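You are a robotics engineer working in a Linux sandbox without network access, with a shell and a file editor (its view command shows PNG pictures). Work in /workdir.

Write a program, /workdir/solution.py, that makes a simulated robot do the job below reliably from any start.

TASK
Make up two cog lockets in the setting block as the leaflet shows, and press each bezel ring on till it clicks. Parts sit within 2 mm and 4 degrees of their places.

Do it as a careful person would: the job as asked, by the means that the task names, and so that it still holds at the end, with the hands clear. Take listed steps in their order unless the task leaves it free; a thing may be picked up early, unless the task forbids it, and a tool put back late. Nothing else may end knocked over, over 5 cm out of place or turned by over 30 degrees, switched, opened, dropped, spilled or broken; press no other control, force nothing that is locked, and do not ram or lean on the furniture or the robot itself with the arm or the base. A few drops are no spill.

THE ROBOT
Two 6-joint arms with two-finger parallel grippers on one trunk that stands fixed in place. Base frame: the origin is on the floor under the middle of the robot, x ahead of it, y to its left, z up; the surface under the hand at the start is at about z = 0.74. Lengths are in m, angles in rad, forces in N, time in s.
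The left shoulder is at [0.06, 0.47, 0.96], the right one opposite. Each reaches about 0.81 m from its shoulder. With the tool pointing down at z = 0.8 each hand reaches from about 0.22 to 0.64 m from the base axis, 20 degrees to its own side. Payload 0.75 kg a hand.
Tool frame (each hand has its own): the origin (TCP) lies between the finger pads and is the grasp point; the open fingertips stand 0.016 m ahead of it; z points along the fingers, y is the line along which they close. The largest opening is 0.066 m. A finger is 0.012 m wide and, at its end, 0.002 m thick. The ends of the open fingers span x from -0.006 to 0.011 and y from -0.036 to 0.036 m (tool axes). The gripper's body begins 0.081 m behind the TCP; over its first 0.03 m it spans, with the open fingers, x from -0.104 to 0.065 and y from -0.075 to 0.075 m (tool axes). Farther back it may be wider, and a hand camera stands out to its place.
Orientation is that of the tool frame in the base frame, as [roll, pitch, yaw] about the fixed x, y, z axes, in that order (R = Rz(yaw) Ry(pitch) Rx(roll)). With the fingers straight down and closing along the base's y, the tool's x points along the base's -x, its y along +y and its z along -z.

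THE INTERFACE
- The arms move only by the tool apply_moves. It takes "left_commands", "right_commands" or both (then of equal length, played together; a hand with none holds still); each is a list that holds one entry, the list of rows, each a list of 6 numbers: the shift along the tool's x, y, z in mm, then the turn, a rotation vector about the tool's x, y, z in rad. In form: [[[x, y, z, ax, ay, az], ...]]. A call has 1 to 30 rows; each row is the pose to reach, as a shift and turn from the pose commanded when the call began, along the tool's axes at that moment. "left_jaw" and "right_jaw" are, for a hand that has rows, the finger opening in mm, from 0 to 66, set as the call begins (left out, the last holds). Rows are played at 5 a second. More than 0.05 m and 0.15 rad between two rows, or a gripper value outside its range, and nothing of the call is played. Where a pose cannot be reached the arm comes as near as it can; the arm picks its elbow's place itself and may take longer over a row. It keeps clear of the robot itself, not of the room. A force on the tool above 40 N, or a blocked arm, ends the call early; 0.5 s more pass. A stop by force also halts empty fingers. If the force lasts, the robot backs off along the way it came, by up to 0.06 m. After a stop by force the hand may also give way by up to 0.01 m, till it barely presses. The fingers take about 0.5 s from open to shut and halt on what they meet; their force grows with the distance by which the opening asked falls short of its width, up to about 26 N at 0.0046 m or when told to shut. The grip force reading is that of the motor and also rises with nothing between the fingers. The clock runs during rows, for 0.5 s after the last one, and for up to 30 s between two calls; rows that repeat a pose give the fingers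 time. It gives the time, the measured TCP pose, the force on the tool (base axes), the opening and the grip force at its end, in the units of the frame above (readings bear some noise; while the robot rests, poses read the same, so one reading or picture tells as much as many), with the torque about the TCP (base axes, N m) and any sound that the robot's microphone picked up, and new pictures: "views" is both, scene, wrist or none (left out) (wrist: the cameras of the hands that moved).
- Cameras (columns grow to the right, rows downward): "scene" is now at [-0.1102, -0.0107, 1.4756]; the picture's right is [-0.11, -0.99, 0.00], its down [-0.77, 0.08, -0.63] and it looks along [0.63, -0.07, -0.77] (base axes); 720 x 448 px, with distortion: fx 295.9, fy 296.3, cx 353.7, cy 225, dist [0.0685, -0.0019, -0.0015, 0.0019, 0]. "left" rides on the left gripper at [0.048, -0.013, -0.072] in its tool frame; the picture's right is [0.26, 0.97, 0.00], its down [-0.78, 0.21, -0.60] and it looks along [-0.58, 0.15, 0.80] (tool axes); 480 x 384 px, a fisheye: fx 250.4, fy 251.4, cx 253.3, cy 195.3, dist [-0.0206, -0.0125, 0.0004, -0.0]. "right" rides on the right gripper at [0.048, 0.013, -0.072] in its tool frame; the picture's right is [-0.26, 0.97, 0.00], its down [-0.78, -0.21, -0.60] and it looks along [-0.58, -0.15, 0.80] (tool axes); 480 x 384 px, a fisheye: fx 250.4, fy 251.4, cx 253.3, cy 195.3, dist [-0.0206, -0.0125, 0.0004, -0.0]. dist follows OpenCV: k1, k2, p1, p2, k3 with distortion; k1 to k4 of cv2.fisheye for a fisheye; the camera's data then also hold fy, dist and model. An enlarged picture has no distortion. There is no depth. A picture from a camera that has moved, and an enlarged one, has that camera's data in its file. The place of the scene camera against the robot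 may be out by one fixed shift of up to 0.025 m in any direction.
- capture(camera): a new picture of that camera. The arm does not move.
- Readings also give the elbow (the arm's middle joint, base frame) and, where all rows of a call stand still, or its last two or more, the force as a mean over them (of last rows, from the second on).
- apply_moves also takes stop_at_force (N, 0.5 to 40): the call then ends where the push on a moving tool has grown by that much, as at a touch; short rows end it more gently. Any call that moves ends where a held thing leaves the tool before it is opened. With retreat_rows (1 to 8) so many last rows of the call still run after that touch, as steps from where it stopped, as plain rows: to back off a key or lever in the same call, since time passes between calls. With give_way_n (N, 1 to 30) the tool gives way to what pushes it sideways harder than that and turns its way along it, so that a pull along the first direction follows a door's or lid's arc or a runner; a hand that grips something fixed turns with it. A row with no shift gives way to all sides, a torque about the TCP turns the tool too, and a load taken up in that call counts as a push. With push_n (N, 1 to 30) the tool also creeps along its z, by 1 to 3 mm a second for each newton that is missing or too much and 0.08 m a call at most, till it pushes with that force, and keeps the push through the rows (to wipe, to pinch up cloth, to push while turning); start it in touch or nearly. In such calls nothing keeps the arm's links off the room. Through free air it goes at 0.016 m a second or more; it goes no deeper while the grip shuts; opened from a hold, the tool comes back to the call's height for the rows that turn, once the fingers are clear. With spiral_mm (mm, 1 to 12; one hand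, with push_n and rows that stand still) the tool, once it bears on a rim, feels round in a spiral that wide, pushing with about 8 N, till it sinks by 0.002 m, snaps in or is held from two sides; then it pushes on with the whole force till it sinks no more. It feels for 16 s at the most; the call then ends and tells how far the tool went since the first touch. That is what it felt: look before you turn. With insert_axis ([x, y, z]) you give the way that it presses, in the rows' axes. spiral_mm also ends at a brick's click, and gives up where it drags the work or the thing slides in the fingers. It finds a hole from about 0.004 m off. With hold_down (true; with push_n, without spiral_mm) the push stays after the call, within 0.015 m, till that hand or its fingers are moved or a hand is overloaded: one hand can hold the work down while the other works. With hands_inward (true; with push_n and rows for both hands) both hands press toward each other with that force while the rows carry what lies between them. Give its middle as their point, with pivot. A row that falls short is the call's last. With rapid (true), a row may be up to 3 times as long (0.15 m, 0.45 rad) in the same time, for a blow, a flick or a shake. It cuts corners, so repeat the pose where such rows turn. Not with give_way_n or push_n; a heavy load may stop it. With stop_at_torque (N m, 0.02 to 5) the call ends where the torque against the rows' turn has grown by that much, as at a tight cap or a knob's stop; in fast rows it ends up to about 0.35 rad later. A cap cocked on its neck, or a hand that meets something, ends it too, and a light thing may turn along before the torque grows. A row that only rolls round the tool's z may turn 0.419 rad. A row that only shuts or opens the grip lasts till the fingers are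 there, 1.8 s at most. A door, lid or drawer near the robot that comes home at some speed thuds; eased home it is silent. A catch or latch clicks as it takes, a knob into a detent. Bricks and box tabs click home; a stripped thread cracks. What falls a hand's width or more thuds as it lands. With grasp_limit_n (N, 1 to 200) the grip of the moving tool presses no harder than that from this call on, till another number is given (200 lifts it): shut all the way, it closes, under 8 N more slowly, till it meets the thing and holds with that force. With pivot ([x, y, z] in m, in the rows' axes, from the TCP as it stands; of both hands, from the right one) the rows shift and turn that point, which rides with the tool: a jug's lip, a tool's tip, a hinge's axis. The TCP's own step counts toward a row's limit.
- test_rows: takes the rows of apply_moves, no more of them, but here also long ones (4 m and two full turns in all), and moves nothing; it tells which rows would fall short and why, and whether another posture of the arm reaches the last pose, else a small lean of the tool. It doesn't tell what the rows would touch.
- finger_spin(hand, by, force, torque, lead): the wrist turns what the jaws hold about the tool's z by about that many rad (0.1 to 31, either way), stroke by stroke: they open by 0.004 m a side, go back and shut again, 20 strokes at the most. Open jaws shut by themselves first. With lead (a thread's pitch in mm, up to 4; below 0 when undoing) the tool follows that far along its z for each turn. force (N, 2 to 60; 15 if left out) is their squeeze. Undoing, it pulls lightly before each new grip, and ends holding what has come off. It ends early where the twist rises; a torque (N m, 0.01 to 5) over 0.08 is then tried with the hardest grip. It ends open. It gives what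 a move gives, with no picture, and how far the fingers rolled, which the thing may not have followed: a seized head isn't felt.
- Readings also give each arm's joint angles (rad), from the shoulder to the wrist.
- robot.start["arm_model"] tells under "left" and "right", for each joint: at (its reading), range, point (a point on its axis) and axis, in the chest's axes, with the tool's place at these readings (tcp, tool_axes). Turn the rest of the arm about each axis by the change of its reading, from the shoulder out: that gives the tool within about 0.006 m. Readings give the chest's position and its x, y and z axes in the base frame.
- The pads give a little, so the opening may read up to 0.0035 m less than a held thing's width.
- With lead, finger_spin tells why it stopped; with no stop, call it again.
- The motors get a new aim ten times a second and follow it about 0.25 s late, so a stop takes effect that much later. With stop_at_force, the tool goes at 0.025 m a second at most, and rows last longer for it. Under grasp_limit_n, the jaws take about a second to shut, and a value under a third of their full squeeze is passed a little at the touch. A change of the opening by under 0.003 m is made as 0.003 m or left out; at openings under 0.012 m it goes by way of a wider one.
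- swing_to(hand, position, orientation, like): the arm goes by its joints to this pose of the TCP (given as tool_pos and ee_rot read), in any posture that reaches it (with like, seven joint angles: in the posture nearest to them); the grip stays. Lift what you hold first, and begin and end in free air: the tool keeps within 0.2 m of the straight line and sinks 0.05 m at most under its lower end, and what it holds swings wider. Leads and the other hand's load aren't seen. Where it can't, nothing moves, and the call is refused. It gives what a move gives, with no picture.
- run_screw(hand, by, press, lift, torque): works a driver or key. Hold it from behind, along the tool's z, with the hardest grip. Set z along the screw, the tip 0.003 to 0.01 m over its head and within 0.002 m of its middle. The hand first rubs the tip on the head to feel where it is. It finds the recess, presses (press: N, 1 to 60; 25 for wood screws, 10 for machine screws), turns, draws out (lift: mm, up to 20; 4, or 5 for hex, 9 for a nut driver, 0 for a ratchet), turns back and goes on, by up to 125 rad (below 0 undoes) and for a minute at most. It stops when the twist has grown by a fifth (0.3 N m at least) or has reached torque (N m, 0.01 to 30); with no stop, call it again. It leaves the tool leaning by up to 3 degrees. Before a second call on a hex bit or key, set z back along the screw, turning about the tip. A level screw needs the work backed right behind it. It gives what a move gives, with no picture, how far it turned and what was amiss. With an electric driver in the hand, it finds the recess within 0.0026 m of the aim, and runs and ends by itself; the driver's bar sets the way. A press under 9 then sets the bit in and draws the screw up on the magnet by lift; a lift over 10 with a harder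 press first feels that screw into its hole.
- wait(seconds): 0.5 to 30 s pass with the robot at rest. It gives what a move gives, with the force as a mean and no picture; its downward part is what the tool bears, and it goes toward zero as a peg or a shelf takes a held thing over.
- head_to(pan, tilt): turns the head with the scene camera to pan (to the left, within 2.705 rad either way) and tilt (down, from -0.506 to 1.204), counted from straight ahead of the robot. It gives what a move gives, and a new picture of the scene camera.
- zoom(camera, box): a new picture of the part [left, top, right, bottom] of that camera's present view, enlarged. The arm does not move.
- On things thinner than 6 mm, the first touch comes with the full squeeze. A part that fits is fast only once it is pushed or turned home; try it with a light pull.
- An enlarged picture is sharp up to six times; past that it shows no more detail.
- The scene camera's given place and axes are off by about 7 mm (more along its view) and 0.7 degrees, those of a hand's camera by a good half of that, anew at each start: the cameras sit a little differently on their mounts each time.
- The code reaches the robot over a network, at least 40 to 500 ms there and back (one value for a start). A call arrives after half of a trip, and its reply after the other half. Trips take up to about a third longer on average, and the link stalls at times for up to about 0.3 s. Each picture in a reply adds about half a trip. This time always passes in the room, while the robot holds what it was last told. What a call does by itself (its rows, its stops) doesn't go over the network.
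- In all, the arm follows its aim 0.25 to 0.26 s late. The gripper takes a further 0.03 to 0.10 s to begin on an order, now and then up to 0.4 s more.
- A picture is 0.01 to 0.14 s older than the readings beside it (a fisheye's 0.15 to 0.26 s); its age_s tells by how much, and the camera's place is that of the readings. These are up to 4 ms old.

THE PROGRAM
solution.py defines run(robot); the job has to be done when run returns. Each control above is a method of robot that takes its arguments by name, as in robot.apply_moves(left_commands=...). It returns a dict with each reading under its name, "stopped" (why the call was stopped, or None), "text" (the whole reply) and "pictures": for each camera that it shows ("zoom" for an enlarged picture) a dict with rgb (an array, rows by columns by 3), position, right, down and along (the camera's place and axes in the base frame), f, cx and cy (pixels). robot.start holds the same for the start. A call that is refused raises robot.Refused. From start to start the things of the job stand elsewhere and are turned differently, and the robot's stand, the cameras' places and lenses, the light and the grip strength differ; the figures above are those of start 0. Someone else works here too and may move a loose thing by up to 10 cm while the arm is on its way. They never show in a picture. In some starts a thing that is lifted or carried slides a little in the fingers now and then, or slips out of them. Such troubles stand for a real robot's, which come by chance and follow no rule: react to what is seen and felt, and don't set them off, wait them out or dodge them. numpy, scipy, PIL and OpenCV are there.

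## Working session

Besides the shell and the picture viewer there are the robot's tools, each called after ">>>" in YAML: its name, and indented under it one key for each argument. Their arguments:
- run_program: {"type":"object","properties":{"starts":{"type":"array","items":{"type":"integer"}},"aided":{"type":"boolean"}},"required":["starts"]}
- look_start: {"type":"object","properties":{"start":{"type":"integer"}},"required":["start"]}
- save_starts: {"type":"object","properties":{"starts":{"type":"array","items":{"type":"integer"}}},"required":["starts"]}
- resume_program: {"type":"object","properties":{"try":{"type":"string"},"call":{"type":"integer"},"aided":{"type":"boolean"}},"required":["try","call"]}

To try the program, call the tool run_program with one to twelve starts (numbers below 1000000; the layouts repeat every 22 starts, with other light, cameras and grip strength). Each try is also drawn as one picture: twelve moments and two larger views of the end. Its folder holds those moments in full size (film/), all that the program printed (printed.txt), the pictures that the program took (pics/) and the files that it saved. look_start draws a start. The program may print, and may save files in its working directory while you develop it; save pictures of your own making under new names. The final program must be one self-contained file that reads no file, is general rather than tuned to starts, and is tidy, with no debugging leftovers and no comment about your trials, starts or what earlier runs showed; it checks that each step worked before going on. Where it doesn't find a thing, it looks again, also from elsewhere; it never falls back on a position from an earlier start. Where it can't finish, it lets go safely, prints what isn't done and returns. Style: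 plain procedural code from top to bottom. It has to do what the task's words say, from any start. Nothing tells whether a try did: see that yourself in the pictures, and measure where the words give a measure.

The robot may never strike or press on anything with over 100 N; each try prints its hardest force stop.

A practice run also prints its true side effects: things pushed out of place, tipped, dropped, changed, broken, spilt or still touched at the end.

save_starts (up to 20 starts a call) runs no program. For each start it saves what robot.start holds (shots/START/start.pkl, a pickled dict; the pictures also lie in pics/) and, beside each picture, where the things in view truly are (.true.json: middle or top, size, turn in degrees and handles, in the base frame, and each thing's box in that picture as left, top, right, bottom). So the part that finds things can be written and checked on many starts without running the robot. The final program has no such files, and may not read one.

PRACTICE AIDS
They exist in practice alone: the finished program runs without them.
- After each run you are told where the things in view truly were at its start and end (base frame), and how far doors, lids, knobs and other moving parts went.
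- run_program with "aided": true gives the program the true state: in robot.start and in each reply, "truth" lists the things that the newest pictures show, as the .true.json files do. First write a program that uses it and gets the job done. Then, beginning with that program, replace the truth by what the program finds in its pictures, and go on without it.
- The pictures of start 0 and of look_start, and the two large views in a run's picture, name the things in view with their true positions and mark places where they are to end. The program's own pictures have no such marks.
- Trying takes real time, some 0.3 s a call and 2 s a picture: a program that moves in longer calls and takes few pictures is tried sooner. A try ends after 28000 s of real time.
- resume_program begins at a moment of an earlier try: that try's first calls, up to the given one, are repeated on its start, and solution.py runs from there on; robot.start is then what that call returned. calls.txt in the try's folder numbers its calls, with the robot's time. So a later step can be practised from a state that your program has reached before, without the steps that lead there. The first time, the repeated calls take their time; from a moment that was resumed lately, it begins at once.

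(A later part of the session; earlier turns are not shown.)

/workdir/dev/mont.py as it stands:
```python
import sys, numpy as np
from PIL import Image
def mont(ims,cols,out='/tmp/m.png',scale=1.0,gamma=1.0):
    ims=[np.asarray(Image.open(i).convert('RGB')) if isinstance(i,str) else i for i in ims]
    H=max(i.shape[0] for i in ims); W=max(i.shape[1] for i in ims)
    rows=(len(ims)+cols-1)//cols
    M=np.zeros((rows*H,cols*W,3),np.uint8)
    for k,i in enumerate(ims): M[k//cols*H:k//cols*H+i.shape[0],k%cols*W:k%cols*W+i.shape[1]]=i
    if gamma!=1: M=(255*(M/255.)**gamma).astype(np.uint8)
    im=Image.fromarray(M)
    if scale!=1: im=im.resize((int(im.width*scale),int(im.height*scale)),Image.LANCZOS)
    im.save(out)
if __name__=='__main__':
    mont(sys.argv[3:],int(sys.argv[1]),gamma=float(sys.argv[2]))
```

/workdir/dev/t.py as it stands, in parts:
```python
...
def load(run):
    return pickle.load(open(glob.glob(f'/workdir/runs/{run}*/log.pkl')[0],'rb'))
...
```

```bash
cd /workdir; cat dev/y2.py; cat dev/build.sh; cat dev/harness.py 2>/dev/null; cat dev/t.py
```

```text
# ---------------------------------------------------------------- the job

def hand_for(place, held, heading):
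    """The hand's pose that puts a point, given in the hand's frame, at a place."""
    return level(place - turn(heading * UP) @ held, heading)


def cruising(hand):
    return shift((CRUISE - hand[2, 3]) * UP) @ hand


def heading_at(arm, place):
    """The heading that suits the wrist at a place."""
    return bearing(arm, place)[0] + arm['side'] * 0.2


def park(arm):
    """Raises the hand and puts it aside, ahead of its shoulder."""
    aside = apply(arm['board'], arm['shoulder'] * [1, 1, 0] + [0.42, -arm['side'] * 0.04, TABLE_HEIGHT + 0.17])
    rise(arm, 80 * MM)
    travel(arm, level(aside, heading_at(arm, aside)))
    arm['parked'] = True


def headings_for(arm, places, twist):
    """The hand's headings at these places; with a twist, the second is that far from the first."""
    headings = np.array([heading_at(arm, place) for place in places])
    if twist is None:
        return headings
    return arm['side'] * max(arm['side'] * (headings - [0, twist])) + np.array([0, twist])


def awkwardness(arm, lean, places, twist):
    """How near an arm comes to a straight elbow or wrist, at which it moves less steadily."""
    try:
        hands = map(level, places, headings_for(arm, places, twist))
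        angles = np.array([angles_for(dict(arm, lean=lean), hand) for hand in hands])
    except Trouble:
        return np.inf
    return max(0, 1.2 - angles[:, 2].min()) + 0.4 * max(0, np.abs(angles[:, 3]).max() - 0.6) + 0.4 * lean


def choose_arm(arms, places, twist=None, most=0.63):
    """The arm and lean that best reach these places, and the headings; the other arm is put aside."""
    choices = [(arm, lean) for arm in arms for lean in np.arange(0.35, most + 0.01, 0.04)]
    arm, lean = min(choices, key=lambda choice: awkwardness(*choice, places, twist))
    for other in arms:
        if other is not arm and not other['parked']:
            park(other)
    rise(arm)
    arm['parked'], arm['lean'] = False, lean
    return arm, headings_for(arm, places, twist)


def find_part(view, kind, near, reach, step=0.5 * MM):
    period, outline = PARTS[kind]['period'], part_outline(kind)
    guess, score = search(view, outline, near, reach, np.arange(-period / 2, period / 2 + 0.01, 0.06), step)
    note('  search', None, round(score, 2), guess[:3, 3] / MM)
    return locate(view, outline, guess, depth=1 * MM)


def let_go(arm):
    """Opens the fingers at the start of a slow lift, while friction still holds the joints."""
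    play(arm, [arm['command'] - [0, 0.045, 0.012, 0, 0, 0]], 66 * MM, stop_at_force=40)


def fetch(arm, job, kind, side, heading):
    """Picks a part up, and tells how it lies in the hand."""
    part, outline = PARTS[kind], part_outline(kind)
    grip = np.array([1 * MM, 0, part['grip']])
    place = stand_place(kind, side)
    travel(arm, cruising(hand_for(place, grip, heading)), jaw=2 * part['radius'] + 13 * MM)
    look(arm, job)
    settle(arm, shift(22 * MM * UP) @ hand_for(place, grip, heading), 2.5 * MM, 3 * MM)
    look(arm, job)
    found, share = find_part(close_up(arm), kind, place, 15 * MM)
    if share < 0.6:
        raise Trouble(f'the {kind} was not found')
    settle(arm, hand_for(found[:3, 3], grip, heading), 1.2 * MM, 1.2 * MM)
    set_jaw(arm, 0, 6, ease=6 * MM, grasp_limit_n=6)
    job['taken'].add((kind, side))
    view = close_up(arm)
    centred = apply(view['hand'], apply(inverse(view['hand']), found[:3, 3]) * [1, 0, 1])
    found, share = locate(view, outline, level(centred, yaw_of(found)))
    held = inverse(view['hand']) @ found
    note('lifted', arm, held[:3, 3] / MM, round(np.degrees(yaw_of(held) + heading), 1), round(share, 2), round(opening(arm) / MM, 1))
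    if share < 0.6 or opening(arm) < 2 * part['radius'] - 4 * MM:
        raise Trouble(f'the {kind} is not in the hand')
    rise(arm)
    return held


def find_pocket(view, job, side):
    eye = apply(inverse(job['block']), view['camera'][:3, 3])
    edges = moved(shift(-pocket_place(side)), far_side(rectangle(BLOCK, TO_BLUE + TO_LIGHT), eye))
    return locate(view, np.vstack([ring_outline(), edges]), job['block'] @ shift(pocket_place(side)), reaches=(14, 8, 6, 4, 3))


def put(arm, job, kind, side, held, heading):
    """Holds a part just over its seat and lets it go."""
    part = PARTS[kind]
    rim = RING_TOP if kind == 'case' else NECK_TOP

    def above(seat, height):
        turned = yaw_of(job['block']) - yaw_of(held) if part['period'] else heading
        return hand_for(seat + (rim + 3.5 * MM + max(0, held[2, 3]) + height) * UP, held[:3, 3], turned)

    travel(arm, cruising(above(apply(job['block'], pocket_place(side)), 0)))
    look(arm, job, kind, held)
    settle(arm, above(apply(job['block'], pocket_place(side)), 6 * MM), 2.5 * MM, 2.5 * MM)
    look(arm, job, kind, held)
    for across in np.linspace(0.5, 0.9, 9) * MM:
        view = close_up(arm)
        if kind in ('disc', 'cog', 'bezel'):
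            found, share = locate(view, part_outline(kind), view['hand'] @ held, reaches=(14, 8, 6, 4, 3))
            note('  held', arm, ((inverse(view['hand']) @ found) - held)[:3, 3] / MM, round(share, 2))
            if share > 0.6:
                held = inverse(view['hand']) @ found
        pocket, share = find_pocket(behind(view, kind, held), job, side)
        if share < 0.5:
            raise Trouble('the pocket was not recognised')
        seat = pocket[:3, 3] + job['necks'][side]
        miss = above(seat, 0)[:3, 3] - view['hand'][:3, 3]
        miss[:2] = seat[:2] - (view['hand'] @ held)[:2, 3]
        note('over', arm, -miss / MM, round(np.degrees(yaw_of(view['hand'] @ held) - yaw_of(pocket)), 1), held=held)
        if np.hypot(*miss[:2]) < across and abs(miss[2]) < 2 * MM:
            break
        settle(arm, above(seat, 0), across - 0.05 * MM, 1.6 * MM)
    let_go(arm)
    view = close_up(arm)
    pocket, share = find_pocket(view, job, side)
    if kind != 'bezel':
        neck, clear = find_neck(view, pocket[:3, 3], 2.5 * MM)
        job['necks'][side] = neck - pocket[:3, 3]
        note('released', arm, round(clear, 2), job['necks'][side] / MM, truth(arm, kind, side))
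    else:
        found, share = locate(view, part_outline(kind), shift(job['necks'][side] + 9.5 * MM * UP) @ pocket)
        note('released', arm, round(share, 2), (found - pocket)[:3, 3] / MM, truth(arm, kind, side))
    return pocket[:3, 3] + job['necks'][side]


def press(arm, job, side, heading):
    """Presses a bezel straight down with both fingertips until it clicks."""
    name = arm['name']
    travel(arm, cruising(level(apply(job['block'], pocket_place(side)), heading)))
    look(arm, job)
    settle(arm, level(apply(job['block'], pocket_place(side)) + 25 * MM * UP, heading), 3 * MM, 3 * MM)
    look(arm, job)
    seat = find_pocket(close_up(arm), job, side)[0][:3, 3] + job['necks'][side]
    set_jaw(arm, 42 * MM, grasp_limit_n=200)
    settle(arm, level(seat + 19.5 * MM * UP, heading), 0.8 * MM, 1.2 * MM)
    jacobian = hand_jacobian(arm, arm['command'])
    path = [arm['command'], arm['command'] - (hand_now(arm)[2, 3] - seat[2] - 14 * MM) * upward(arm, arm['command'])]
    play(arm, ramp(arm, *path, 1.5 * MM) + [path[-1]] * 3)
    for force in (10, 15, 20, 24, 28, 32, 35, 35):
        felt = arm['to_board'][:3, :3] @ arm['reply'][name + '_mean force']
        note('push', arm, force, felt, (hand_now(arm)[:3, 3] - seat) / MM, arm['reply'].get('heard'))
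        if arm['reply'].get('heard'):
            break
        path.append(path[-1] + jacobian[:3].T @ ((felt - force * UP) * [0.25, 0.25, 0.9]) / STIFFNESS)
        if not play(arm, ramp(arm, *path[-2:], 2 * MM) + [path[-1]] * 3):
            note('push stopped', arm, arm['reply']['stopped'], arm['reply'].get('heard'))
            path = [arm['command']]
            break
    play(arm, path[::-1])
    rise(arm)
    set_jaw(arm, 66 * MM)
    close_up(arm)
    note('pressed', arm, truth(arm, 'bezel', side), truth(arm, 'case', side), truth(arm, 'cog', side))


def truth(arm, kind, side):
    T = [e[3]['truth'] for e in LOG if e[0] == 'call' and e[3].get('truth')]
    if not T: return None
    B = [t for tt in [LOG[0][1]['truth']] + T for t in tt if t['name'] == 'setting block'][-1]
    R = turn(np.radians(B['yaw'] + 90) * UP)
    c = np.array(B['centre']) + R @ [0, side * 0.045, 0]
    word = {'case': 'locket case', 'disc': 'brass disc', 'cog': 'copper cog', 'lens': 'domed lens', 'bezel': 'bezel ring'}[kind]
    C = sorted([t for t in T[-1] if word in t['name']], key=lambda t: np.hypot(*(t['centre'] - c)[:2]))
    return C and (kind, np.round((C[0]['centre'] - c * [1, 1, 0] - 0.771 * UP) @ R / MM).astype(int).tolist(), C[0]['yaw'] - B['yaw'], C[0]['tilt'])


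def run(robot):
    arms = [make_arm(robot, name) for name in ('right', 'left')]
    scene = robot.start['pictures']['scene']
    board = find_board(scene, camera_pose(scene))
    job = dict(taken=set(), block=np.eye(4), necks={1: np.zeros(3), -1: np.zeros(3)})
    for arm in arms:
        arm['board'] = arm['to_board'] = inverse(board)
        find_fingers(arm)
        arm['lean'] = 0.45
        place = np.array([-0.03, arm['side'] * 0.24, 0.16])
        travel(arm, level(place, heading_at(arm, place)))
        look(arm, job, spread=0.06)
        arm['board'] = arm['to_board']
        arm['parked'] = False
    for kind, part in PARTS.items():
        for side in (-1, 1):
            pocket = apply(job['block'], pocket_place(side))
            arm, headings = choose_arm(arms, [stand_place(kind, side), pocket + 15 * MM * UP], yaw_of(job['block']) if part['period'] else None, 0.51 if kind == 'cog' else 0.63)
            note('PART', arm, kind, side, headings, round(arm['lean'], 2), arm['reply']['time_s'])
            try:
                held = fetch(arm, job, kind, side, headings[0])
                put(arm, job, kind, side, held, headings[1])
                if kind == 'bezel':
                    rise(arm)
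                    arm, headings = choose_arm(arms, [pocket])
                    press(arm, job, side, headings[0])
            except Trouble as trouble:
                note('TROUBLE', arm, str(trouble)[:90], hand_now(arm)[:3, 3] / MM)
                set_jaw(arm, 66 * MM)
                rise(arm, 90 * MM)
                close_up(arm)
                look(arm, job)
                note('  fell', arm, truth(arm, kind, side))
            rise(arm)
    for arm in arms:
        park(arm)
#!/bin/sh
cd /workdir; cat src/[a-y]_*.py ${1:-src/z_run.py} dev/harness.py > solution.py; python3 -c "import ast;ast.parse(open('/workdir/solution.py').read())"


# ---- development harness
import pickle as _pickle
LOG = []
def note(tag, arm=None, *a, **k):
    LOG.append(('note', tag, arm and arm['name'], a, k))
    if a:
        with np.printoptions(suppress=True, precision=2, linewidth=200):
            with open('notes.txt', 'a') as f: print(len(LOG) - 1, tag, arm['name'][0] if arm else '', *a, file=f)
class _Robot:
    def __init__(self, robot): self._r = robot; self.start = robot.start; self.Refused = robot.Refused; self.n = 0; LOG.append(('start', robot.start))
    def __getattr__(self, name):
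        def call(**k):
            r = getattr(self._r, name)(**k); self.n += 1
            LOG.append(('call', name, k, r, self.n)); return r
        return call
_run = run
def run(robot):
    try: _run(_Robot(robot))
    finally: _pickle.dump(LOG, open('log.pkl', 'wb'))
import sys,pickle,glob,time
sys.path.insert(0,'/workdir/dev')
from mont import mont
import numpy as np
np.set_printoptions(suppress=True,precision=2,linewidth=220)
for _f in sorted(glob.glob('/workdir/src/[a-y]_*.py')): exec(compile(open(_f).read(),_f,'exec'))
def draw(pic,T,outs,s=1,hidden=None,gamma=0.7):
    im=(255*(pic['rgb']/255.)**gamma).astype(np.uint8)
    if hidden is not None: im[hidden,1]=np.minimum(im[hidden,1].astype(int)+40,255)
    im=cv2.resize(im,None,fx=s,fy=s,interpolation=cv2.INTER_CUBIC)
    if isinstance(outs,np.ndarray): outs=[outs]
    for X,col in zip(outs,[(255,0,0),(0,255,0),(0,255,255),(255,0,255),(255,255,0)]*4):
        Xc=apply(inverse(T),X[:,:3]); uv=project(pic,Xc)
        for (u,v),z in zip(uv,Xc[:,2]):
            if z>0.01 and abs(u)<2000 and abs(v)<2000: cv2.circle(im,(int(((u+.5)*s-.5)*16),int(((v+.5)*s-.5)*16)),10,col,-1,cv2.LINE_AA,4)
    return im
def rpose(r,h): return pose(Rotation.from_euler('xyz',r[h+'_ee_rot']).as_matrix(), r[h+'_tool_pos'])

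def note(*a,**k): pass
def load(run):
    return pickle.load(open(glob.glob(f'/workdir/runs/{run}*/log.pkl')[0],'rb'))
def fake_arms(L):
    s=L[0][1]
    class R:
        start=s
        def zoom(self,camera,box): return ([e[3] for e in L if e[0]=='call' and e[1]=='zoom' and e[2]['camera']==camera]+[e[3] for e in L if e[0]=='call' and e[1]=='zoom'])[0]
    return {n:make_arm(R(),n) for n in ('right','left')}
def commands(L):
    """yields index, name, args, reply, q_cmd, q_read"""
    A=fake_arms(L); T={n:forward(a,a['command'])[0] for n,a in A.items()}
    for i,e in enumerate(L):
        if e[0]=='call' and e[1]=='apply_moves':
            for n in A:
                if n+'_commands' in e[2]:
                    row=np.array(e[2][n+'_commands'][0][-1]); T[n]=T[n]@pose(turn(row[3:]),row[:3]/1000)
                    q=read_angles(A[n],e[3]); yield i,n,e[2],e[3],joint_angles(A[n],T[n],q),q,A[n]
```

View /workdir/start0/pics/000_scene.png

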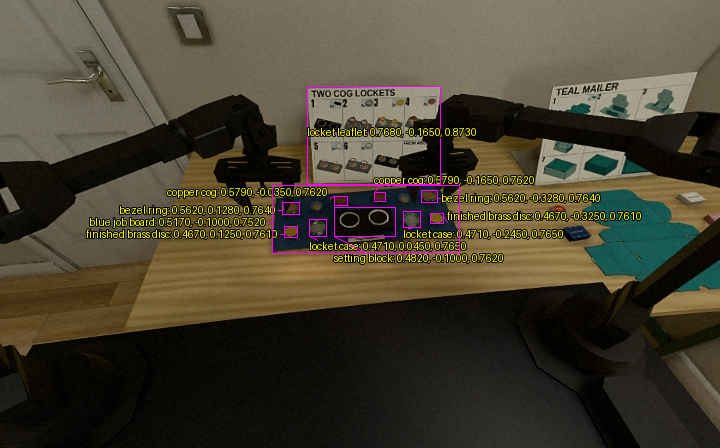

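```bash
cd /workdir; cat dev/after.py dev/t38.py dev/t39.py dev/t40.py dev/x11.py dev/t26.py dev/t27.py dev/t32.py; ls runs | tail -30
```

```text
exec(open('/workdir/dev/t.py').read())
from PIL import Image
def afters(*pats):
    """yields tag, kind, side, view, pocket pose, neck place, truth for each close-up after a release or press"""
    import os
    for run in sorted(sum((glob.glob(f'/workdir/runs/{a}*') for a in pats),[])):
        c=run+'/after.pkl'
        if not os.path.exists(c):
            L=pickle.load(open(run+'/log.pkl','rb')); out=[]; necks={}
            for i,e in enumerate(L):
                if e[0]!='note': continue
                if e[1]=='PART': kind,side=e[3][:2]
                if e[1]=='close_up': v=e[4]['view']
                if e[1]=='look' and e[3][0][1]>0.7: blk=level(np.r_[e[3][4]*MM,0],np.radians(e[3][5]))
                if e[1] in('released','pressed'):
                    pocket,s=locate(v,ring_outline(),blk@shift(pocket_place(side)),reaches=(14,8,6,4,3))
                    if e[1]=='released' and kind!='bezel': necks[side]=e[3][1]*MM
                    if s>0.4 and side in necks: out.append((f"{run.split('/')[-1].replace('start','')}:{i}",kind if e[1]=='released' else 'pressed',side,v,pocket,pocket[:3,3]+necks[side],e[3][-1] if e[1]=='released' else e[3]))
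            pickle.dump(out,open(c,'wb'))
        yield from pickle.load(open(c,'rb'))
def polar(v,centre,radii,n=72):
    a=np.arange(n)*2*np.pi/n
    P=centre+np.array(radii)[:,None,None]*np.stack([np.cos(a),np.sin(a),0*a],-1)
    return sample(v['picture']['rgb'],project(v['picture'],apply(inverse(v['camera']),P.reshape(-1,3))).reshape(len(radii),n,2))
exec(open('/workdir/dev/after.py').read())
from scipy.ndimage import uniform_filter1d
D=[(tag,tr,v,pocket,neck) for tag,kind,side,v,pocket,neck,tr in afters('023','024') if kind=='lens' and not(tag.startswith('023_5') or (tag.startswith('024_27') and side==1))]
for lo,hi in((18,19.2),(18.7,19.7),(19,20.2),(18,20.6),(19.5,21),(20,21.5),(18,22)):
  for w in(8,14,20):
    P=[];N=[]
    for tag,tr,v,pocket,neck in D:
        inner=np.median(tone(polar(v,neck+7.7*MM*UP,np.arange(2,15,.5)*MM),TO_BLUE))
        t=uniform_filter1d(tone(polar(v,neck+7.7*MM*UP,np.arange(lo,hi,.2)*MM),TO_BLUE).mean(0),w,mode='wrap')
        (P if tr[1][2]>12 else N).append(t.min()-inner)
    print(lo,hi,w,np.sort(P),np.sort(N)[:4],np.median(N).round(2))
exec(open('/workdir/dev/after.py').read())
holes=np.vstack([moved(level(0, np.radians(60 * k)), hole(2*MM*UP + [0, 10.2 * MM, 0], 3.95 * MM, -TO_RED)) for k in range(6)])
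R={}
for tag,kind,side,v,pocket,neck,tr in afters('024'):
    if tag.startswith('024_27') and side==1: continue
    at=lambda z: level(neck+z*MM*UP,yaw_of(pocket))
    if kind=='disc': f,s=locate(v,part_outline('disc'),at(4.7),depth=4*MM); R.setdefault('disc',[]).append([*(f[:3,3]-neck)/MM,s])
    if kind=='cog':
        f,s=locate(v,part_outline('cog'),at(5.7),depth=4*MM); R.setdefault('cog',[]).append([*(f[:3,3]-neck)/MM,s,np.degrees(yaw_of(f)-yaw_of(pocket))-tr[2]])
        f,s=locate(v,holes,at(5.7),depth=4*MM); R.setdefault('holes',[]).append([*(f[:3,3]-neck)/MM,s,np.degrees(yaw_of(f)-yaw_of(pocket))-tr[2]])
    if kind in('bezel','pressed'):
        f,s=locate(v,part_outline('bezel'),at(8.5),depth=4*MM); R.setdefault(kind,[]).append([*(f[:3,3]-neck)/MM,s])
    if kind in('case','pressed'):
        g,sc=search(v,hole(7.4*MM*UP,2.7*MM,-TO_LIGHT),neck+[29.3*MM,0,0],9*MM,[0],0.1*MM); d=g[:3,3]-neck
        R.setdefault('bail '+kind,[]).append([sc,np.hypot(*d[:2])/MM,np.degrees(np.arctan2(d[1],d[0])-yaw_of(pocket))-(tr[2] if kind=='case' else tr[1][2])])
    if kind=='case':
        n,c=find_neck(v,pocket[:3,3],2.5*MM); R.setdefault('neck',[]).append([np.hypot(*(n-pocket[:3,3])[:2])/MM,c])
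    if kind=='pressed':
        f,s=locate(v,holes,at(5.7),depth=4*MM); R.setdefault('holes pressed',[]).append([*(f[:3,3]-neck)/MM,s,np.degrees(yaw_of(f)-yaw_of(pocket))-tr[2][2]])
for k,a in R.items(): a=np.array(a); print(k,len(a),'mean',a.mean(0),'min',a.min(0),'max',a.max(0))
exec(open('/workdir/dev/after.py').read())
from scipy.ndimage import uniform_filter1d
R={}
teeth=part_outline('cog')[:162]
for tag,kind,side,v,pocket,neck,tr in afters('023','024'):
    if tag.startswith('023_5') or (tag.startswith('024_27') and side==1): continue
    at=lambda z: level(neck+z*MM*UP,yaw_of(pocket))
    white=polar(v,pocket[:3,3]+RING_TOP*UP,np.arange(28,30,.5)*MM)
    if kind in('case','disc','cog'):
        w=np.median(tone(white,TO_BLUE))
        inner=polar(v,neck+7*MM*UP,np.arange(2,15,.5)*MM)
        t=uniform_filter1d(tone(polar(v,neck+NECK_TOP*UP,np.arange(21,22.4,.2)*MM),TO_BLUE).mean(0),8,mode='wrap')-w
        R.setdefault(kind,[]).append([np.median(tone(inner,TO_BLUE))-w,np.median(tone(inner,TO_RED))-np.median(tone(white,TO_RED)),t.min(),t.min()-np.median(t)])
    if kind=='cog':
        f,s=locate(v,teeth,at(5.7),depth=4*MM); R.setdefault('teeth',[]).append([np.degrees(yaw_of(f)-yaw_of(pocket))-tr[2],(f[2,3]-neck[2])/MM,s])
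    if kind=='bezel':
        g,sc=search(v,part_outline('bezel'),neck+9.5*MM*UP,8*MM,[0],0.25*MM)
        f,s=locate(v,part_outline('bezel'),g,depth=2*MM)
        if s<0.88 or np.hypot(*(f[:2,3]-neck[:2]))>0.7*MM or tr[3]>1: print(tag,tr,round(sc,2),round(s,2),(f[:3,3]-neck)/MM)
    if kind=='pressed':
        f,s=locate(v,part_outline('bezel'),at(8.5),depth=4*MM); c=f[:3,3]*[1,1,0]+neck*UP
        g,sc=search(v,hole(7.4*MM*UP,2.7*MM,-TO_LIGHT),c+[29.3*MM,0,0],9*MM,[0],0.1*MM); d=g[:3,3]-c
        R.setdefault('bail',[]).append([sc,np.hypot(*d[:2])/MM,np.degrees(np.arctan2(d[1],d[0])-yaw_of(pocket))-tr[1][2]])
for k,a in R.items(): a=np.array(a); print(k,len(a),'mean',a.mean(0),'min',a.min(0),'max',a.max(0))
def run(robot):
    np.set_printoptions(precision=2, suppress=True, linewidth=200)
    arms = {n: make_arm(robot, n) for n in ('right', 'left')}
    for name, at, lean in (('right', (0, -0.045, 0.10), 0.35), ('right', (0, 0.045, 0.10), 0.51), ('left', (0, 0.045, 0.10), 0.63)):
        arm = arms[name]
        arm['board'] = arm['to_board'] = shift([-0.482, 0.1, -0.74])
        place = np.array([-0.1, 0.25 * arm['side'], 0.2])
        P = level(place, bearing(arm, place)[0] + 0.25 * arm['side'])
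        if lean != 0.51:
            for a in arms.values():
                a['board'] = a['to_board'] = shift([-0.482, 0.1, -0.74]); pl = np.array([-0.1, 0.27 * a['side'], 0.2])
                travel(a, level(pl, bearing(a, pl)[0] + 0.25 * a['side']))
        arm['lean'] = lean
        H = level(np.array(at), bearing(arm, np.array(at))[0] + 0.2 * arm['side'])
        travel(arm, shift(0.03 * UP) @ H)
        low = angles_for(arm, H); u = upward(arm, low) * MM
        S = np.array([0, -.025, -.012, 0, 0, 0]); S2 = np.array([0, -.03, -.025, 0, 0, 0])
        tail = [z * u for z in (8, 5, 3, 2, 1.5, 1, .5, 0)]
        V = dict(A=[z * u for z in (18, 18, 10, 5, 3, 2, 1.5, 1, .5, 0)], B=[S + 2 * u, S + 8 * u] + tail,
                 C=[z * S for z in (1.6, 1.6, .5, .25, .15, .1, .07, .04, .02, 0)], D=[S2 + 2 * u, S2 + 8 * u] + tail,
                 E=[S + 2 * u, S + 5 * u] + [z * u for z in (4, 2, 1, 0)])
        for tag, rows in V.items():
            out = []
            for k in range(15):
                play(arm, [low + r for r in rows]); out.append(apply(inverse(H), hand_now(arm)[:3, 3]) / MM)
            out = np.array(out)[1:]
            note('var', arm, lean, tag, out.mean(0), out.std(0))
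exec(open('/workdir/dev/t.py').read())
np.set_printoptions(precision=1)
for run in sorted(glob.glob(f'/workdir/runs/{sys.argv[1]}*')):
    L=pickle.load(open(run+'/log.pkl','rb')); print(run[-10:])
    for i,e in enumerate(L):
        if e[0]!='note': continue
        if e[1]=='PART': t=f'{e[2][0]} {e[3][0][:4]:4s}{e[3][1]:2d}'; ch=np.zeros(3); o=None
        if e[1]=='lifted': h=e[3][0]
        if e[1]=='  held' and e[3][1]>0.6: ch=ch+e[3][0]
        if e[1]=='over': o=e[3][0]
        if e[1]=='released':
            tr=e[3][-1]; ok=tr and abs(tr[1][2]-dict(case=6,disc=5,cog=7,lens=12,bezel=12)[tr[0]])<=(1 if tr[0]=='bezel' else 0) and tr[3]<2
            if not ok or np.hypot(*o[:2])>1.3 or np.abs(ch).max()>0.8: print('  ',i,t,'held',h,'slide',ch,'over',o,tr and tr[1:],'' if ok else '<<<')
        if e[1] in('TROUBLE','  fell','push stopped'): print('  ',i,t,e[1],*e[3])
        if e[1]=='push': p=e[3]
        if e[1]=='pressed': print('     press',e[2][0],p[1],p[2][2].round(1),p[3])
exec(open('/workdir/dev/t.py').read())
from PIL import Image
ims=[]; C={}
for a in sys.argv[1:]:
    run,idx=a.split(':')
    L=C.setdefault(run,None) or load(run); C[run]=L
    for i in idx.split(','):
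        back=i.count('-'); j=int(i.strip('-'))+1
        for _ in range(back+1):
            j-=1
            while not (L[j][0]=='note' and L[j][1]=='close_up'): j-=1
        v=L[j][4]['view']; outs=[]; k=j+1
        while k<len(L) and L[k][0]=='note':
            if 'outline' in L[k][4]: outs.append(L[k][4]['outline'][::4])
            k+=1
        im=draw(v['picture'],v['camera'],outs,s=1.1)[:400,60:460].copy()
        cv2.putText(im,f'{run[-6:]} {j}',(5,20),0,0.6,(255,255,0),2); ims.append(im)
while len(ims)%4: ims.append(ims[0]*0)
Image.fromarray(np.vstack([np.hstack(ims[i:i+4]) for i in range(0,len(ims),4)])).save('/tmp/m.png')
exec(open('/workdir/dev/t.py').read())
from PIL import Image
ims=[]; C={}
for a in sys.argv[1:]:
    run,idx=a.split(':')
    L=C.setdefault(run,None) or load(run); C[run]=L
    for i in idx.split(','):
        back=i.count('-'); j=int(i.strip('-'))+1
        for _ in range(back+1):
            j-=1
            while not (L[j][0]=='note' and L[j][1]=='close_up'): j-=1
        v=L[j][4]['view']; o=[e[4]['outline'] for e in L[j:j+6] if e[0]=='note' and e[1]=='  locate' and len(e[4]['outline'])>130 and abs(np.hypot(*(e[4]['outline'][0,:2]-e[4]['outline'][60,:2]))-.0612)<1e-3]
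        c=o[0][:120,:3].mean(0)
        rgb,_=top_view(v['picture'],v['camera'],c+[0,0,7.5*MM],(.036,.036),0.15*MM)
        im=(255*(rgb[::-1,::-1]/255.)**0.8).astype(np.uint8).copy()
        cv2.putText(im,f'{run[-6:]} {j}',(5,20),0,0.6,(255,255,0),2); ims.append(im)
while len(ims)%4: ims.append(ims[0]*0)
Image.fromarray(np.vstack([np.hstack(ims[i:i+4]) for i in range(0,len(ims),4)])).save('/tmp/m.png')
018_start6
018_start7
019_start0
020_start0
021_start2
021_start7
022_start6
022_start7
023_start0
023_start1
023_start2
023_start3
023_start4
023_start5
023_start8
023_start9
024_start22
024_start23
024_start24
024_start25
024_start26
024_start27
024_start28
024_start29
024_start30
024_start31
024_start32
024_start33
025_start29
025_start9
```

```bash
cd /workdir; ls pics | head -30; ls runs/001*/pics | head; ls /tmp/*.png | head -50; cat dev/t34.py dev/t35.py; ls runs/024_start27 runs/024_start27/pics | head -30
```

```text
000_left.json
000_left.png
000_right.json
000_right.png
000_scene.json
000_scene.png
001_zoom.json
001_zoom.png
002_zoom.json
002_zoom.png
/tmp/all.png
/tmp/m.png
/tmp/m1.png
/tmp/m2.png
exec(open('/workdir/dev/t.py').read())
np.set_printoptions(precision=1)
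def near(T,word,c):
    C=sorted([t for t in T if word in t['name']],key=lambda t:np.hypot(*(t['centre']-c)[:2]))
    return C[0] if C and np.hypot(*(C[0]['centre']-c)[:2])<0.012 else None
for run in sorted(glob.glob(f'/workdir/runs/{sys.argv[1]}*')):
    L=pickle.load(open(run+'/log.pkl','rb'))
    B=[t for e in L if e[0]=='call' for t in (e[3].get('truth') or []) if t['name']=='setting block'][0]
    for side in(-1,1):
      s=f'{run[-7:]} {side:2d}'
      for word in('case','cog'):
        c=np.array(B['centre'])+[0,side*.045,0]; last=None; tag=''; s+=f' | {word}'
        for i,e in enumerate(L):
            if e[0]=='note' and e[1]=='PART': kind=e[3][0][:2]+e[2][0]; tag='f'; sd=e[3][1]
            if e[0]=='note' and e[1]=='lifted': tag='c'
            if e[0]=='note' and e[1]=='over' and kind[:2]==word[:2] and sd==side: ov=e[3][1]
            if e[0]=='note' and e[1]=='released': tag='a'
            if e[0]=='note' and e[1]=='push': tag='P'
            if e[0]=='call' and e[1]=='apply_moves' and tag=='c' and 'stop_at_force' in e[2]:
                tag='R'
                if kind[:2]==word[:2] and sd==side: s+=f' (seen {ov}, true {last})'; last=None
            if e[0]=='call' and e[3].get('truth'):
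                t=near(e[3]['truth'],word,c)
                if t and t['yaw']+90!=last:
                    last=int(t['yaw']+90)
                    if not(tag=='c' and kind[:2]==word[:2] and sd==side): s+=f' {kind}{tag}:{last}'
      print(s)
exec(open('/workdir/dev/t.py').read())
L=load(sys.argv[1]); word=sys.argv[4]
for i in range(int(sys.argv[2]),int(sys.argv[3])):
    e=L[i]
    if e[0]=='call':
        r=e[3]; n='left' if ('left_commands' in e[2] or e[2].get('camera')=='left') else 'right'
        if r.get(n+'_tool_pos'): p=np.array(r[n+'_tool_pos'])
        B=sorted([t for t in r.get('truth') or [] if word in t['name']],key=lambda t:np.linalg.norm(t['centre']-p))[:1]
        if e[1]=='apply_moves': print(i,r.get('time_s'),p*1000,r.get(n+'_grip_width'),r.get(n+'_gripper_force'),[(((t['centre']-p)*1000).round(1),t['yaw'],t['tilt']) for t in B])
    elif e[1] in('over','lifted','released'): print(i,e[1],*e[3])
runs/024_start27:
after.pkl
calls.txt
film
film.png
log.pkl
notes.txt
pics
printed.txt
solution.py

runs/024_start27/pics:
000_left.json
000_left.png
000_right.json
000_right.png
000_scene.json
000_scene.png
005_zoom.json
005_zoom.png
008_right.json
008_right.png
013_zoom.json
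013_zoom.png
016_left.json
016_left.png
020_right.json
020_right.png
024_right.json
024_right.png
```

```bash
cd /workdir; python3 - <<'E'
exec(open('/workdir/dev/t.py').read())
L=load('024_start27')
for t in L[0][1]['truth']: print(t)
E
sed -n 1,60p runs/024_start22/notes.txt
```

```text
{'name': 'locket case', 'centre': [0.471, 0.045, 0.765], 'size': [0.051, 0.06, 0.012], 'yaw': -90.0, 'tilt': 0, 'foot_top_z': [0.759, 0.77]}
{'name': 'finished brass disc', 'centre': [0.467, 0.125, 0.761], 'size': [0.04, 0.04, 0.001], 'yaw': -90.0, 'tilt': 0, 'foot_top_z': [0.761, 0.762]}
{'name': 'copper cog', 'centre': [0.579, -0.035, 0.762], 'size': [0.039, 0.039, 0.002], 'yaw': -90.0, 'tilt': 0, 'foot_top_z': [0.761, 0.763]}
{'name': 'domed lens', 'centre': [0.562, 0.045, 0.765], 'size': [0.04, 0.04, 0.007], 'yaw': -90.0, 'tilt': 0, 'foot_top_z': [0.761, 0.768]}
{'name': 'locket case', 'centre': [0.471, -0.245, 0.765], 'size': [0.051, 0.06, 0.012], 'yaw': -90.0, 'tilt': 0, 'foot_top_z': [0.759, 0.77]}
{'name': 'finished brass disc', 'centre': [0.467, -0.325, 0.761], 'size': [0.04, 0.04, 0.001], 'yaw': -90.0, 'tilt': 0, 'foot_top_z': [0.761, 0.762]}
{'name': 'copper cog', 'centre': [0.579, -0.165, 0.762], 'size': [0.039, 0.039, 0.002], 'yaw': -90.0, 'tilt': 0, 'foot_top_z': [0.761, 0.763]}
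{'name': 'domed lens', 'centre': [0.562, -0.245, 0.765], 'size': [0.04, 0.04, 0.007], 'yaw': -90.0, 'tilt': 0, 'foot_top_z': [0.761, 0.768]}
{'name': 'bezel ring', 'centre': [0.562, 0.128, 0.764], 'size': [0.051, 0.051, 0.006], 'yaw': -90.0, 'tilt': 0, 'foot_top_z': [0.761, 0.766]}
{'name': 'bezel ring', 'centre': [0.562, -0.328, 0.764], 'size': [0.051, 0.051, 0.006], 'yaw': -90.0, 'tilt': 0, 'foot_top_z': [0.761, 0.766]}
{'name': 'teal mailer left inner wall', 'centre': [0.282, -0.736, 0.741], 'handles': [[0.282, -0.718, 0.741]], 'moves': 'turns', 'axis': [1.0, 0.0, 0.0], 'pivot': [0.282, -0.762, 0.741], 'now': -0.0, 'shut_open': [90.0, 0.0]}
{'name': 'teal mailer left wall top', 'centre': [0.282, -0.765, 0.741], 'moves': 'turns', 'axis': [1.0, 0.0, 0.0], 'pivot': [0.282, -0.769, 0.741], 'now': -0.0, 'shut_open': [90.0, 0.0]}
{'name': 'pendant box', 'centre': [0.372, -0.71, 0.749], 'size': [0.056, 0.04, 0.018], 'yaw': -86.0, 'tilt': 0, 'foot_top_z': [0.74, 0.758]}
{'name': 'teal mailer left outer wall', 'centre': [0.282, -0.795, 0.741], 'moves': 'turns', 'axis': [1.0, 0.0, 0.0], 'pivot': [0.282, -0.822, 0.741], 'now': -0.0, 'shut_open': [90.0, 0.0]}
{'name': 'teal mailer left back ear', 'centre': [0.359, -0.803, 0.741], 'handles': [[0.355, -0.786, 0.741]], 'moves': 'turns', 'axis': [1.0, 0.0, 0.0], 'pivot': [0.361, -0.825, 0.741], 'now': 0.0, 'shut_open': [90.0, 0.0]}
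{'name': 'teal mailer left front ear', 'centre': [0.205, -0.803, 0.741], 'handles': [[0.209, -0.786, 0.741]], 'moves': 'turns', 'axis': [1.0, 0.0, 0.0], 'pivot': [0.203, -0.825, 0.741], 'now': -0.0, 'shut_open': [90.0, 0.0]}
5 fingers r 1.0 [-2.21 -2.78  3.69]
8 look r [0.99 0.97] [-4.45  6.05  3.6 ] [-0.71 -1.59  4.57] block [-0.62 -0.25] 0.1
13 fingers l 1.0 [-0.94  1.16  2.42]
16 look l [0.99 1.  ] [-19.33  16.39  -5.36] [3.29 1.27 0.88] block [-0.24  0.15] 0.1
18 PART r case -1 [0.34 0.34] 0.35 12.4
21 look r [0.98 0.78] [4.46 0.72 0.53] [0.26 0.78 0.07] block [-0.31 -0.73] -0.1
23    settle r [ 4.18 -6.37 -2.03] [0. 0. 0. 0. 0. 0.]
25    settle r [-0.12 -0.02  0.15] [  0.    -7.17   4.08  72.79  -5.84 -61.69]
27 look r [0.98 0.98] [ 0.46  0.04 -0.12] [-0.09  0.03  0.02] block [-0.44 -0.9 ] -0.0
30   search  0.81 [ -15.5 -145.    19. ]
31   locate  1.0 [ -15.25 -145.24   18.98] 0.1
33    settle r [-0.64 -3.08 -1.08] [  0.    -7.     3.98  72.37  -6.08 -60.85]
35    settle r [-0.53  0.31 -0.74] [  0.    -7.11   0.6   95.88  -9.92 -79.37]
39   locate  0.96 [ -14.13 -144.71   19.25] 0.1
40 lifted r [2.28 0.03 2.89] 0.1 0.96 50.8
44 look r [0.92 0.98] [3.58 0.24 1.22] [0.38 0.   0.08] block [ 0.09 -0.23] 0.1
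46    settle r [-3.62  2.88 -2.7 ] [  0.    -7.24  -0.91  94.19  -7.18 -78.75]
48    settle r [-1.05 -0.94 -0.89] [  0.   -11.15  -0.96  61.44  -5.05 -46.74]
50 look r [0.97 0.97] [-0.09 -0.27 -0.19] [-0.1   0.14 -0.12] block [-0.   -0.02] 0.1
53   locate  0.9 [ -0.13 -45.18  30.9 ] -0.1
54 over r [-0.78 -1.25  5.02] 0.6
56    settle r [-0.67 -0.21 -1.07] [  0.   -11.09  -1.99  61.1   -5.58 -44.9 ]
58    settle r [0.68 0.94 0.07] [  0.   -11.91  -1.5   59.75  -6.83 -43.18]
60    settle r [-0.28  0.09  0.07] [  0.   -12.52  -0.47  59.13  -6.32 -41.93]
63   locate  0.9 [ -0.11 -45.2   30.88] -0.1
64 over r [-0.28  0.09  0.09] 0.6
68   locate  0.92 [ -0.33 -45.01  30.42] -0.1
69 released r 0.75 [-0.2  0.   0. ] ('case', [4, 0, 6], 1.0, 0)
71 PART r case 1 [0.6 0.6] 0.63 73.7
74 look r [0.94 0.4 ] [ 6.61 -0.07  1.24] [-0.24 -0.55 -0.29] block [-0.15 -0.02] 0.1
76    settle r [-0.11 -4.71 -6.97] [  0.   -11.96  -1.74  58.75  -4.71 -41.  ]
78    settle r [ 1.03 -0.06  1.16] [  0.   -21.02   0.17  67.13 -20.25 -45.88]
80 look r [0.92 0.45] [-0.12  0.23 -0.05] [ 0.07 -0.08 -0.08] block [-0.41 -0.02] -0.1
83   search  0.8 [-15.5 145.   19. ]
84   locate  0.93 [-15.19 144.71  19.03] -0.2
86    settle r [ 0.55 -1.04 -0.74] [  0.   -20.66   0.15  70.05 -20.12 -48.36]
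90   locate  0.89 [-14.52 144.2   18.9 ] -0.1
91 lifted r [ 1.98 -0.02  3.79] -0.4 0.89 50.0
95 look r [0.86 0.92] [-2.55 -1.23 -0.61] [ 0.   -0.24 -0.07] block [-0.15 -0.9 ] -0.0
97    settle r [-0.51  2.86  3.76] [  0.   -20.2   -2.84  75.81 -17.17 -53.78]
99    settle r [ 0.09 -0.88  0.49] [  0.   -14.41  -4.85  57.1   -7.19 -36.38]
101 look r [0.9  0.72] [-0.4   0.05 -0.3 ] [ 0.04 -0.11 -0.09] block [-0.5  -1.02] -0.1
104   locate  0.94 [-0.47 43.71 30.52] -0.0
105 over r [ 0.03 -0.46  6.67] 0.0
107    settle r [-0.87 -1.13 -1.34] [  0.   -13.51  -6.25  61.4   -6.8  -40.69]
109    settle r [ 0.85 -1.09  0.28] [  0.   -13.73  -6.59  59.1   -8.54 -38.79]
111    settle r [ 0.3  -1.25 -0.17] [  0.   -13.35  -7.48  67.44  -8.45 -47.84]
113    settle r [-0.24 -1.3  -0.61] [  0.   -13.11  -8.03  71.95  -9.56 -52.94]
115    settle r [-0.85  0.09 -1.21] [  0.   -12.99  -8.36  73.06 -11.44 -54.82]
117    settle r [-0.01  0.02 -0.07] [  0.   -13.49  -8.76  69.39 -10.74 -48.99]
120   locate  0.98 [-0.3  43.99 30.49] 0.0
121 over r [-0.16 -0.28 -0.04] 0.1
125   locate  0.99 [-0.61 44.44 30.38] 0.1
126 released r 0.72 [ 0.1 -0.3  0. ] ('case', [4, 0, 6], 0.0, 0)
128 PART r disc -1 [0.18 0.48] 0.35 119.8
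131 look r [0.99 0.65] [-7.12  0.29 -2.26] [-0.33  0.48  0.61] block [-0.52  0.48] -0.5
133    settle r [5.35 4.52 7.07] [  0.   -13.62  -8.4   68.24 -11.31 -48.62]
135    settle r [2.99 0.52 2.48] [  0.    -4.34  -1.03  49.63  -4.57 -32.58]
137    settle r [ 0.04  0.25 -0.01] [  0.    -2.38   3.58  58.94  -3.72 -43.51]
139 look r [0.98 0.92] [-0.63  0.11 -0.07] [ 0.06  0.3  -0.08] block [-0.9  -1.74] -0.0
```

```bash
cd /workdir; python3 - <<'E'
from PIL import Image
import glob
fs=['pics/001_zoom.png','pics/002_zoom.png']
ims=[Image.open(f).convert('RGB') for f in fs]
print([i.size for i in ims])
W=sum(i.size[0] for i in ims);H=max(i.size[1] for i in ims)
m=Image.new('RGB',(W,H));x=0
for i in ims: m.paste(i,(x,0));x+=i.size[0]
m.save('/tmp/m.png')
fs=['runs/024_start27/pics/008_right.png','runs/024_start27/pics/016_left.png','runs/024_start27/pics/020_right.png']
ims=[Image.open(f).convert('RGB') for f in fs]
W=sum(i.size[0] for i in ims);H=max(i.size[1] for i in ims)
m=Image.new('RGB',(W,H));x=0
for i in ims: m.paste(i,(x,0));x+=i.size[0]
m.save('/tmp/m1.png')
E
ls pics
```

```text
Traceback (most recent call last):
  File "<stdin>", line 4, in <module>
FileNotFoundError: [Errno 2] No such file or directory: 'pics/001_zoom.png'
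```

View /tmp/m.png

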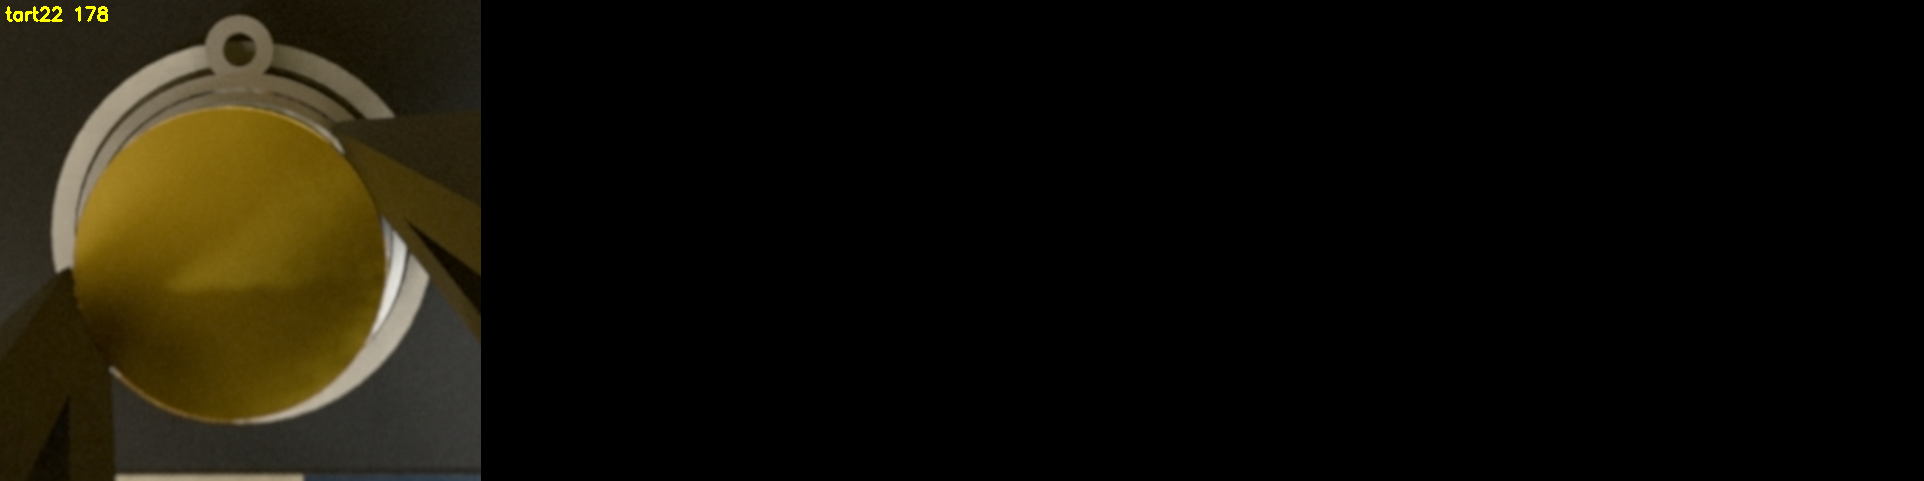

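View /tmp/m1.png

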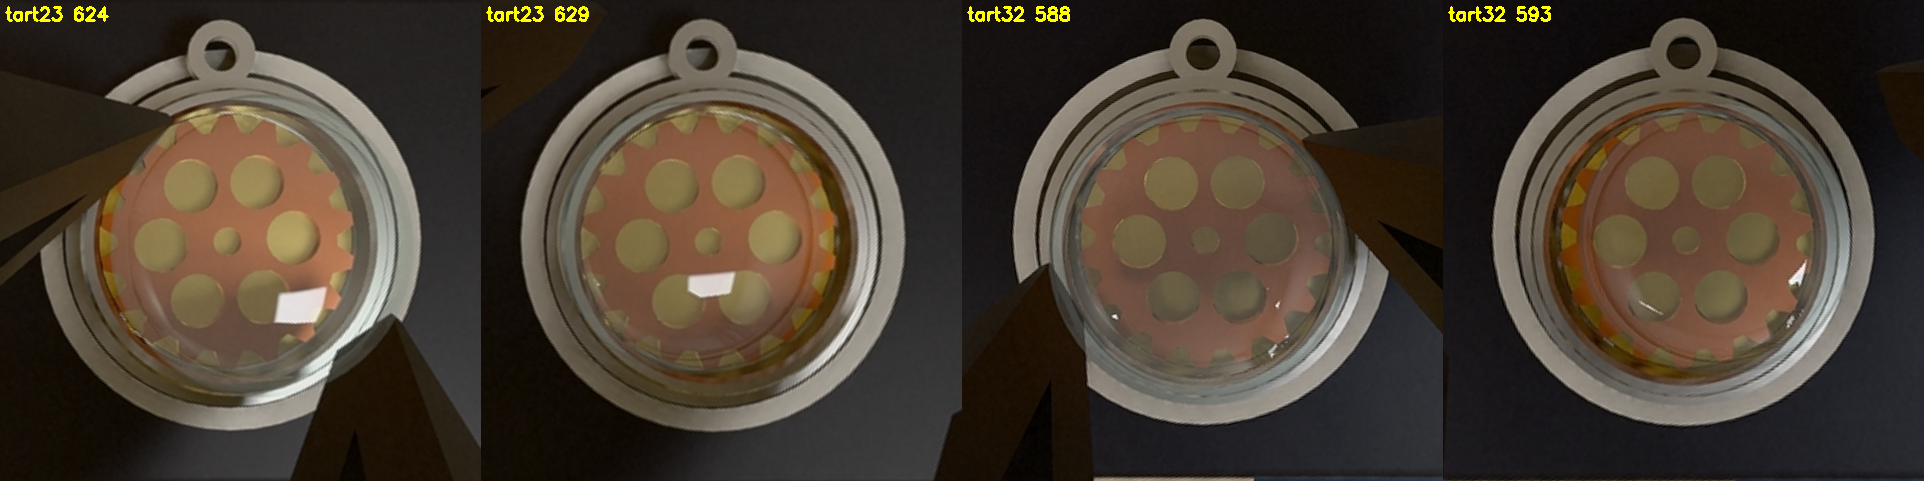

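```bash
cd /workdir; ls runs/001*/pics | head -20; python3 - <<'E'
from PIL import Image
import glob
fs=sorted(glob.glob('runs/001*/pics/00[12]_zoom.png'))[:2]
ims=[Image.open(f).convert('RGB') for f in fs]
print([i.size for i in ims])
W=sum(i.size[0] for i in ims);H=max(i.size[1] for i in ims)
m=Image.new('RGB',(W,H));x=0
for i in ims: m.paste(i,(x,0));x+=i.size[0]
m.save('/tmp/m.png')
fs=['runs/024_start27/pics/008_right.png','runs/024_start27/pics/016_left.png','runs/024_start27/pics/020_right.png']
ims=[Image.open(f).convert('RGB') for f in fs]
W=sum(i.size[0] for i in ims);H=max(i.size[1] for i in ims)
m=Image.new('RGB',(W,H));x=0
for i in ims: m.paste(i,(x,0));x+=i.size[0]
m.save('/tmp/m1.png')
E
```

```text
000_left.json
000_left.png
000_right.json
000_right.png
000_scene.json
000_scene.png
001_zoom.json
001_zoom.png
002_zoom.json
002_zoom.png
003_zoom.json
003_zoom.png
004_zoom.json
004_zoom.png
005_zoom.json
005_zoom.png
006_zoom.json
006_zoom.png
007_zoom.json
007_zoom.png
[(720, 450), (720, 450)]
```

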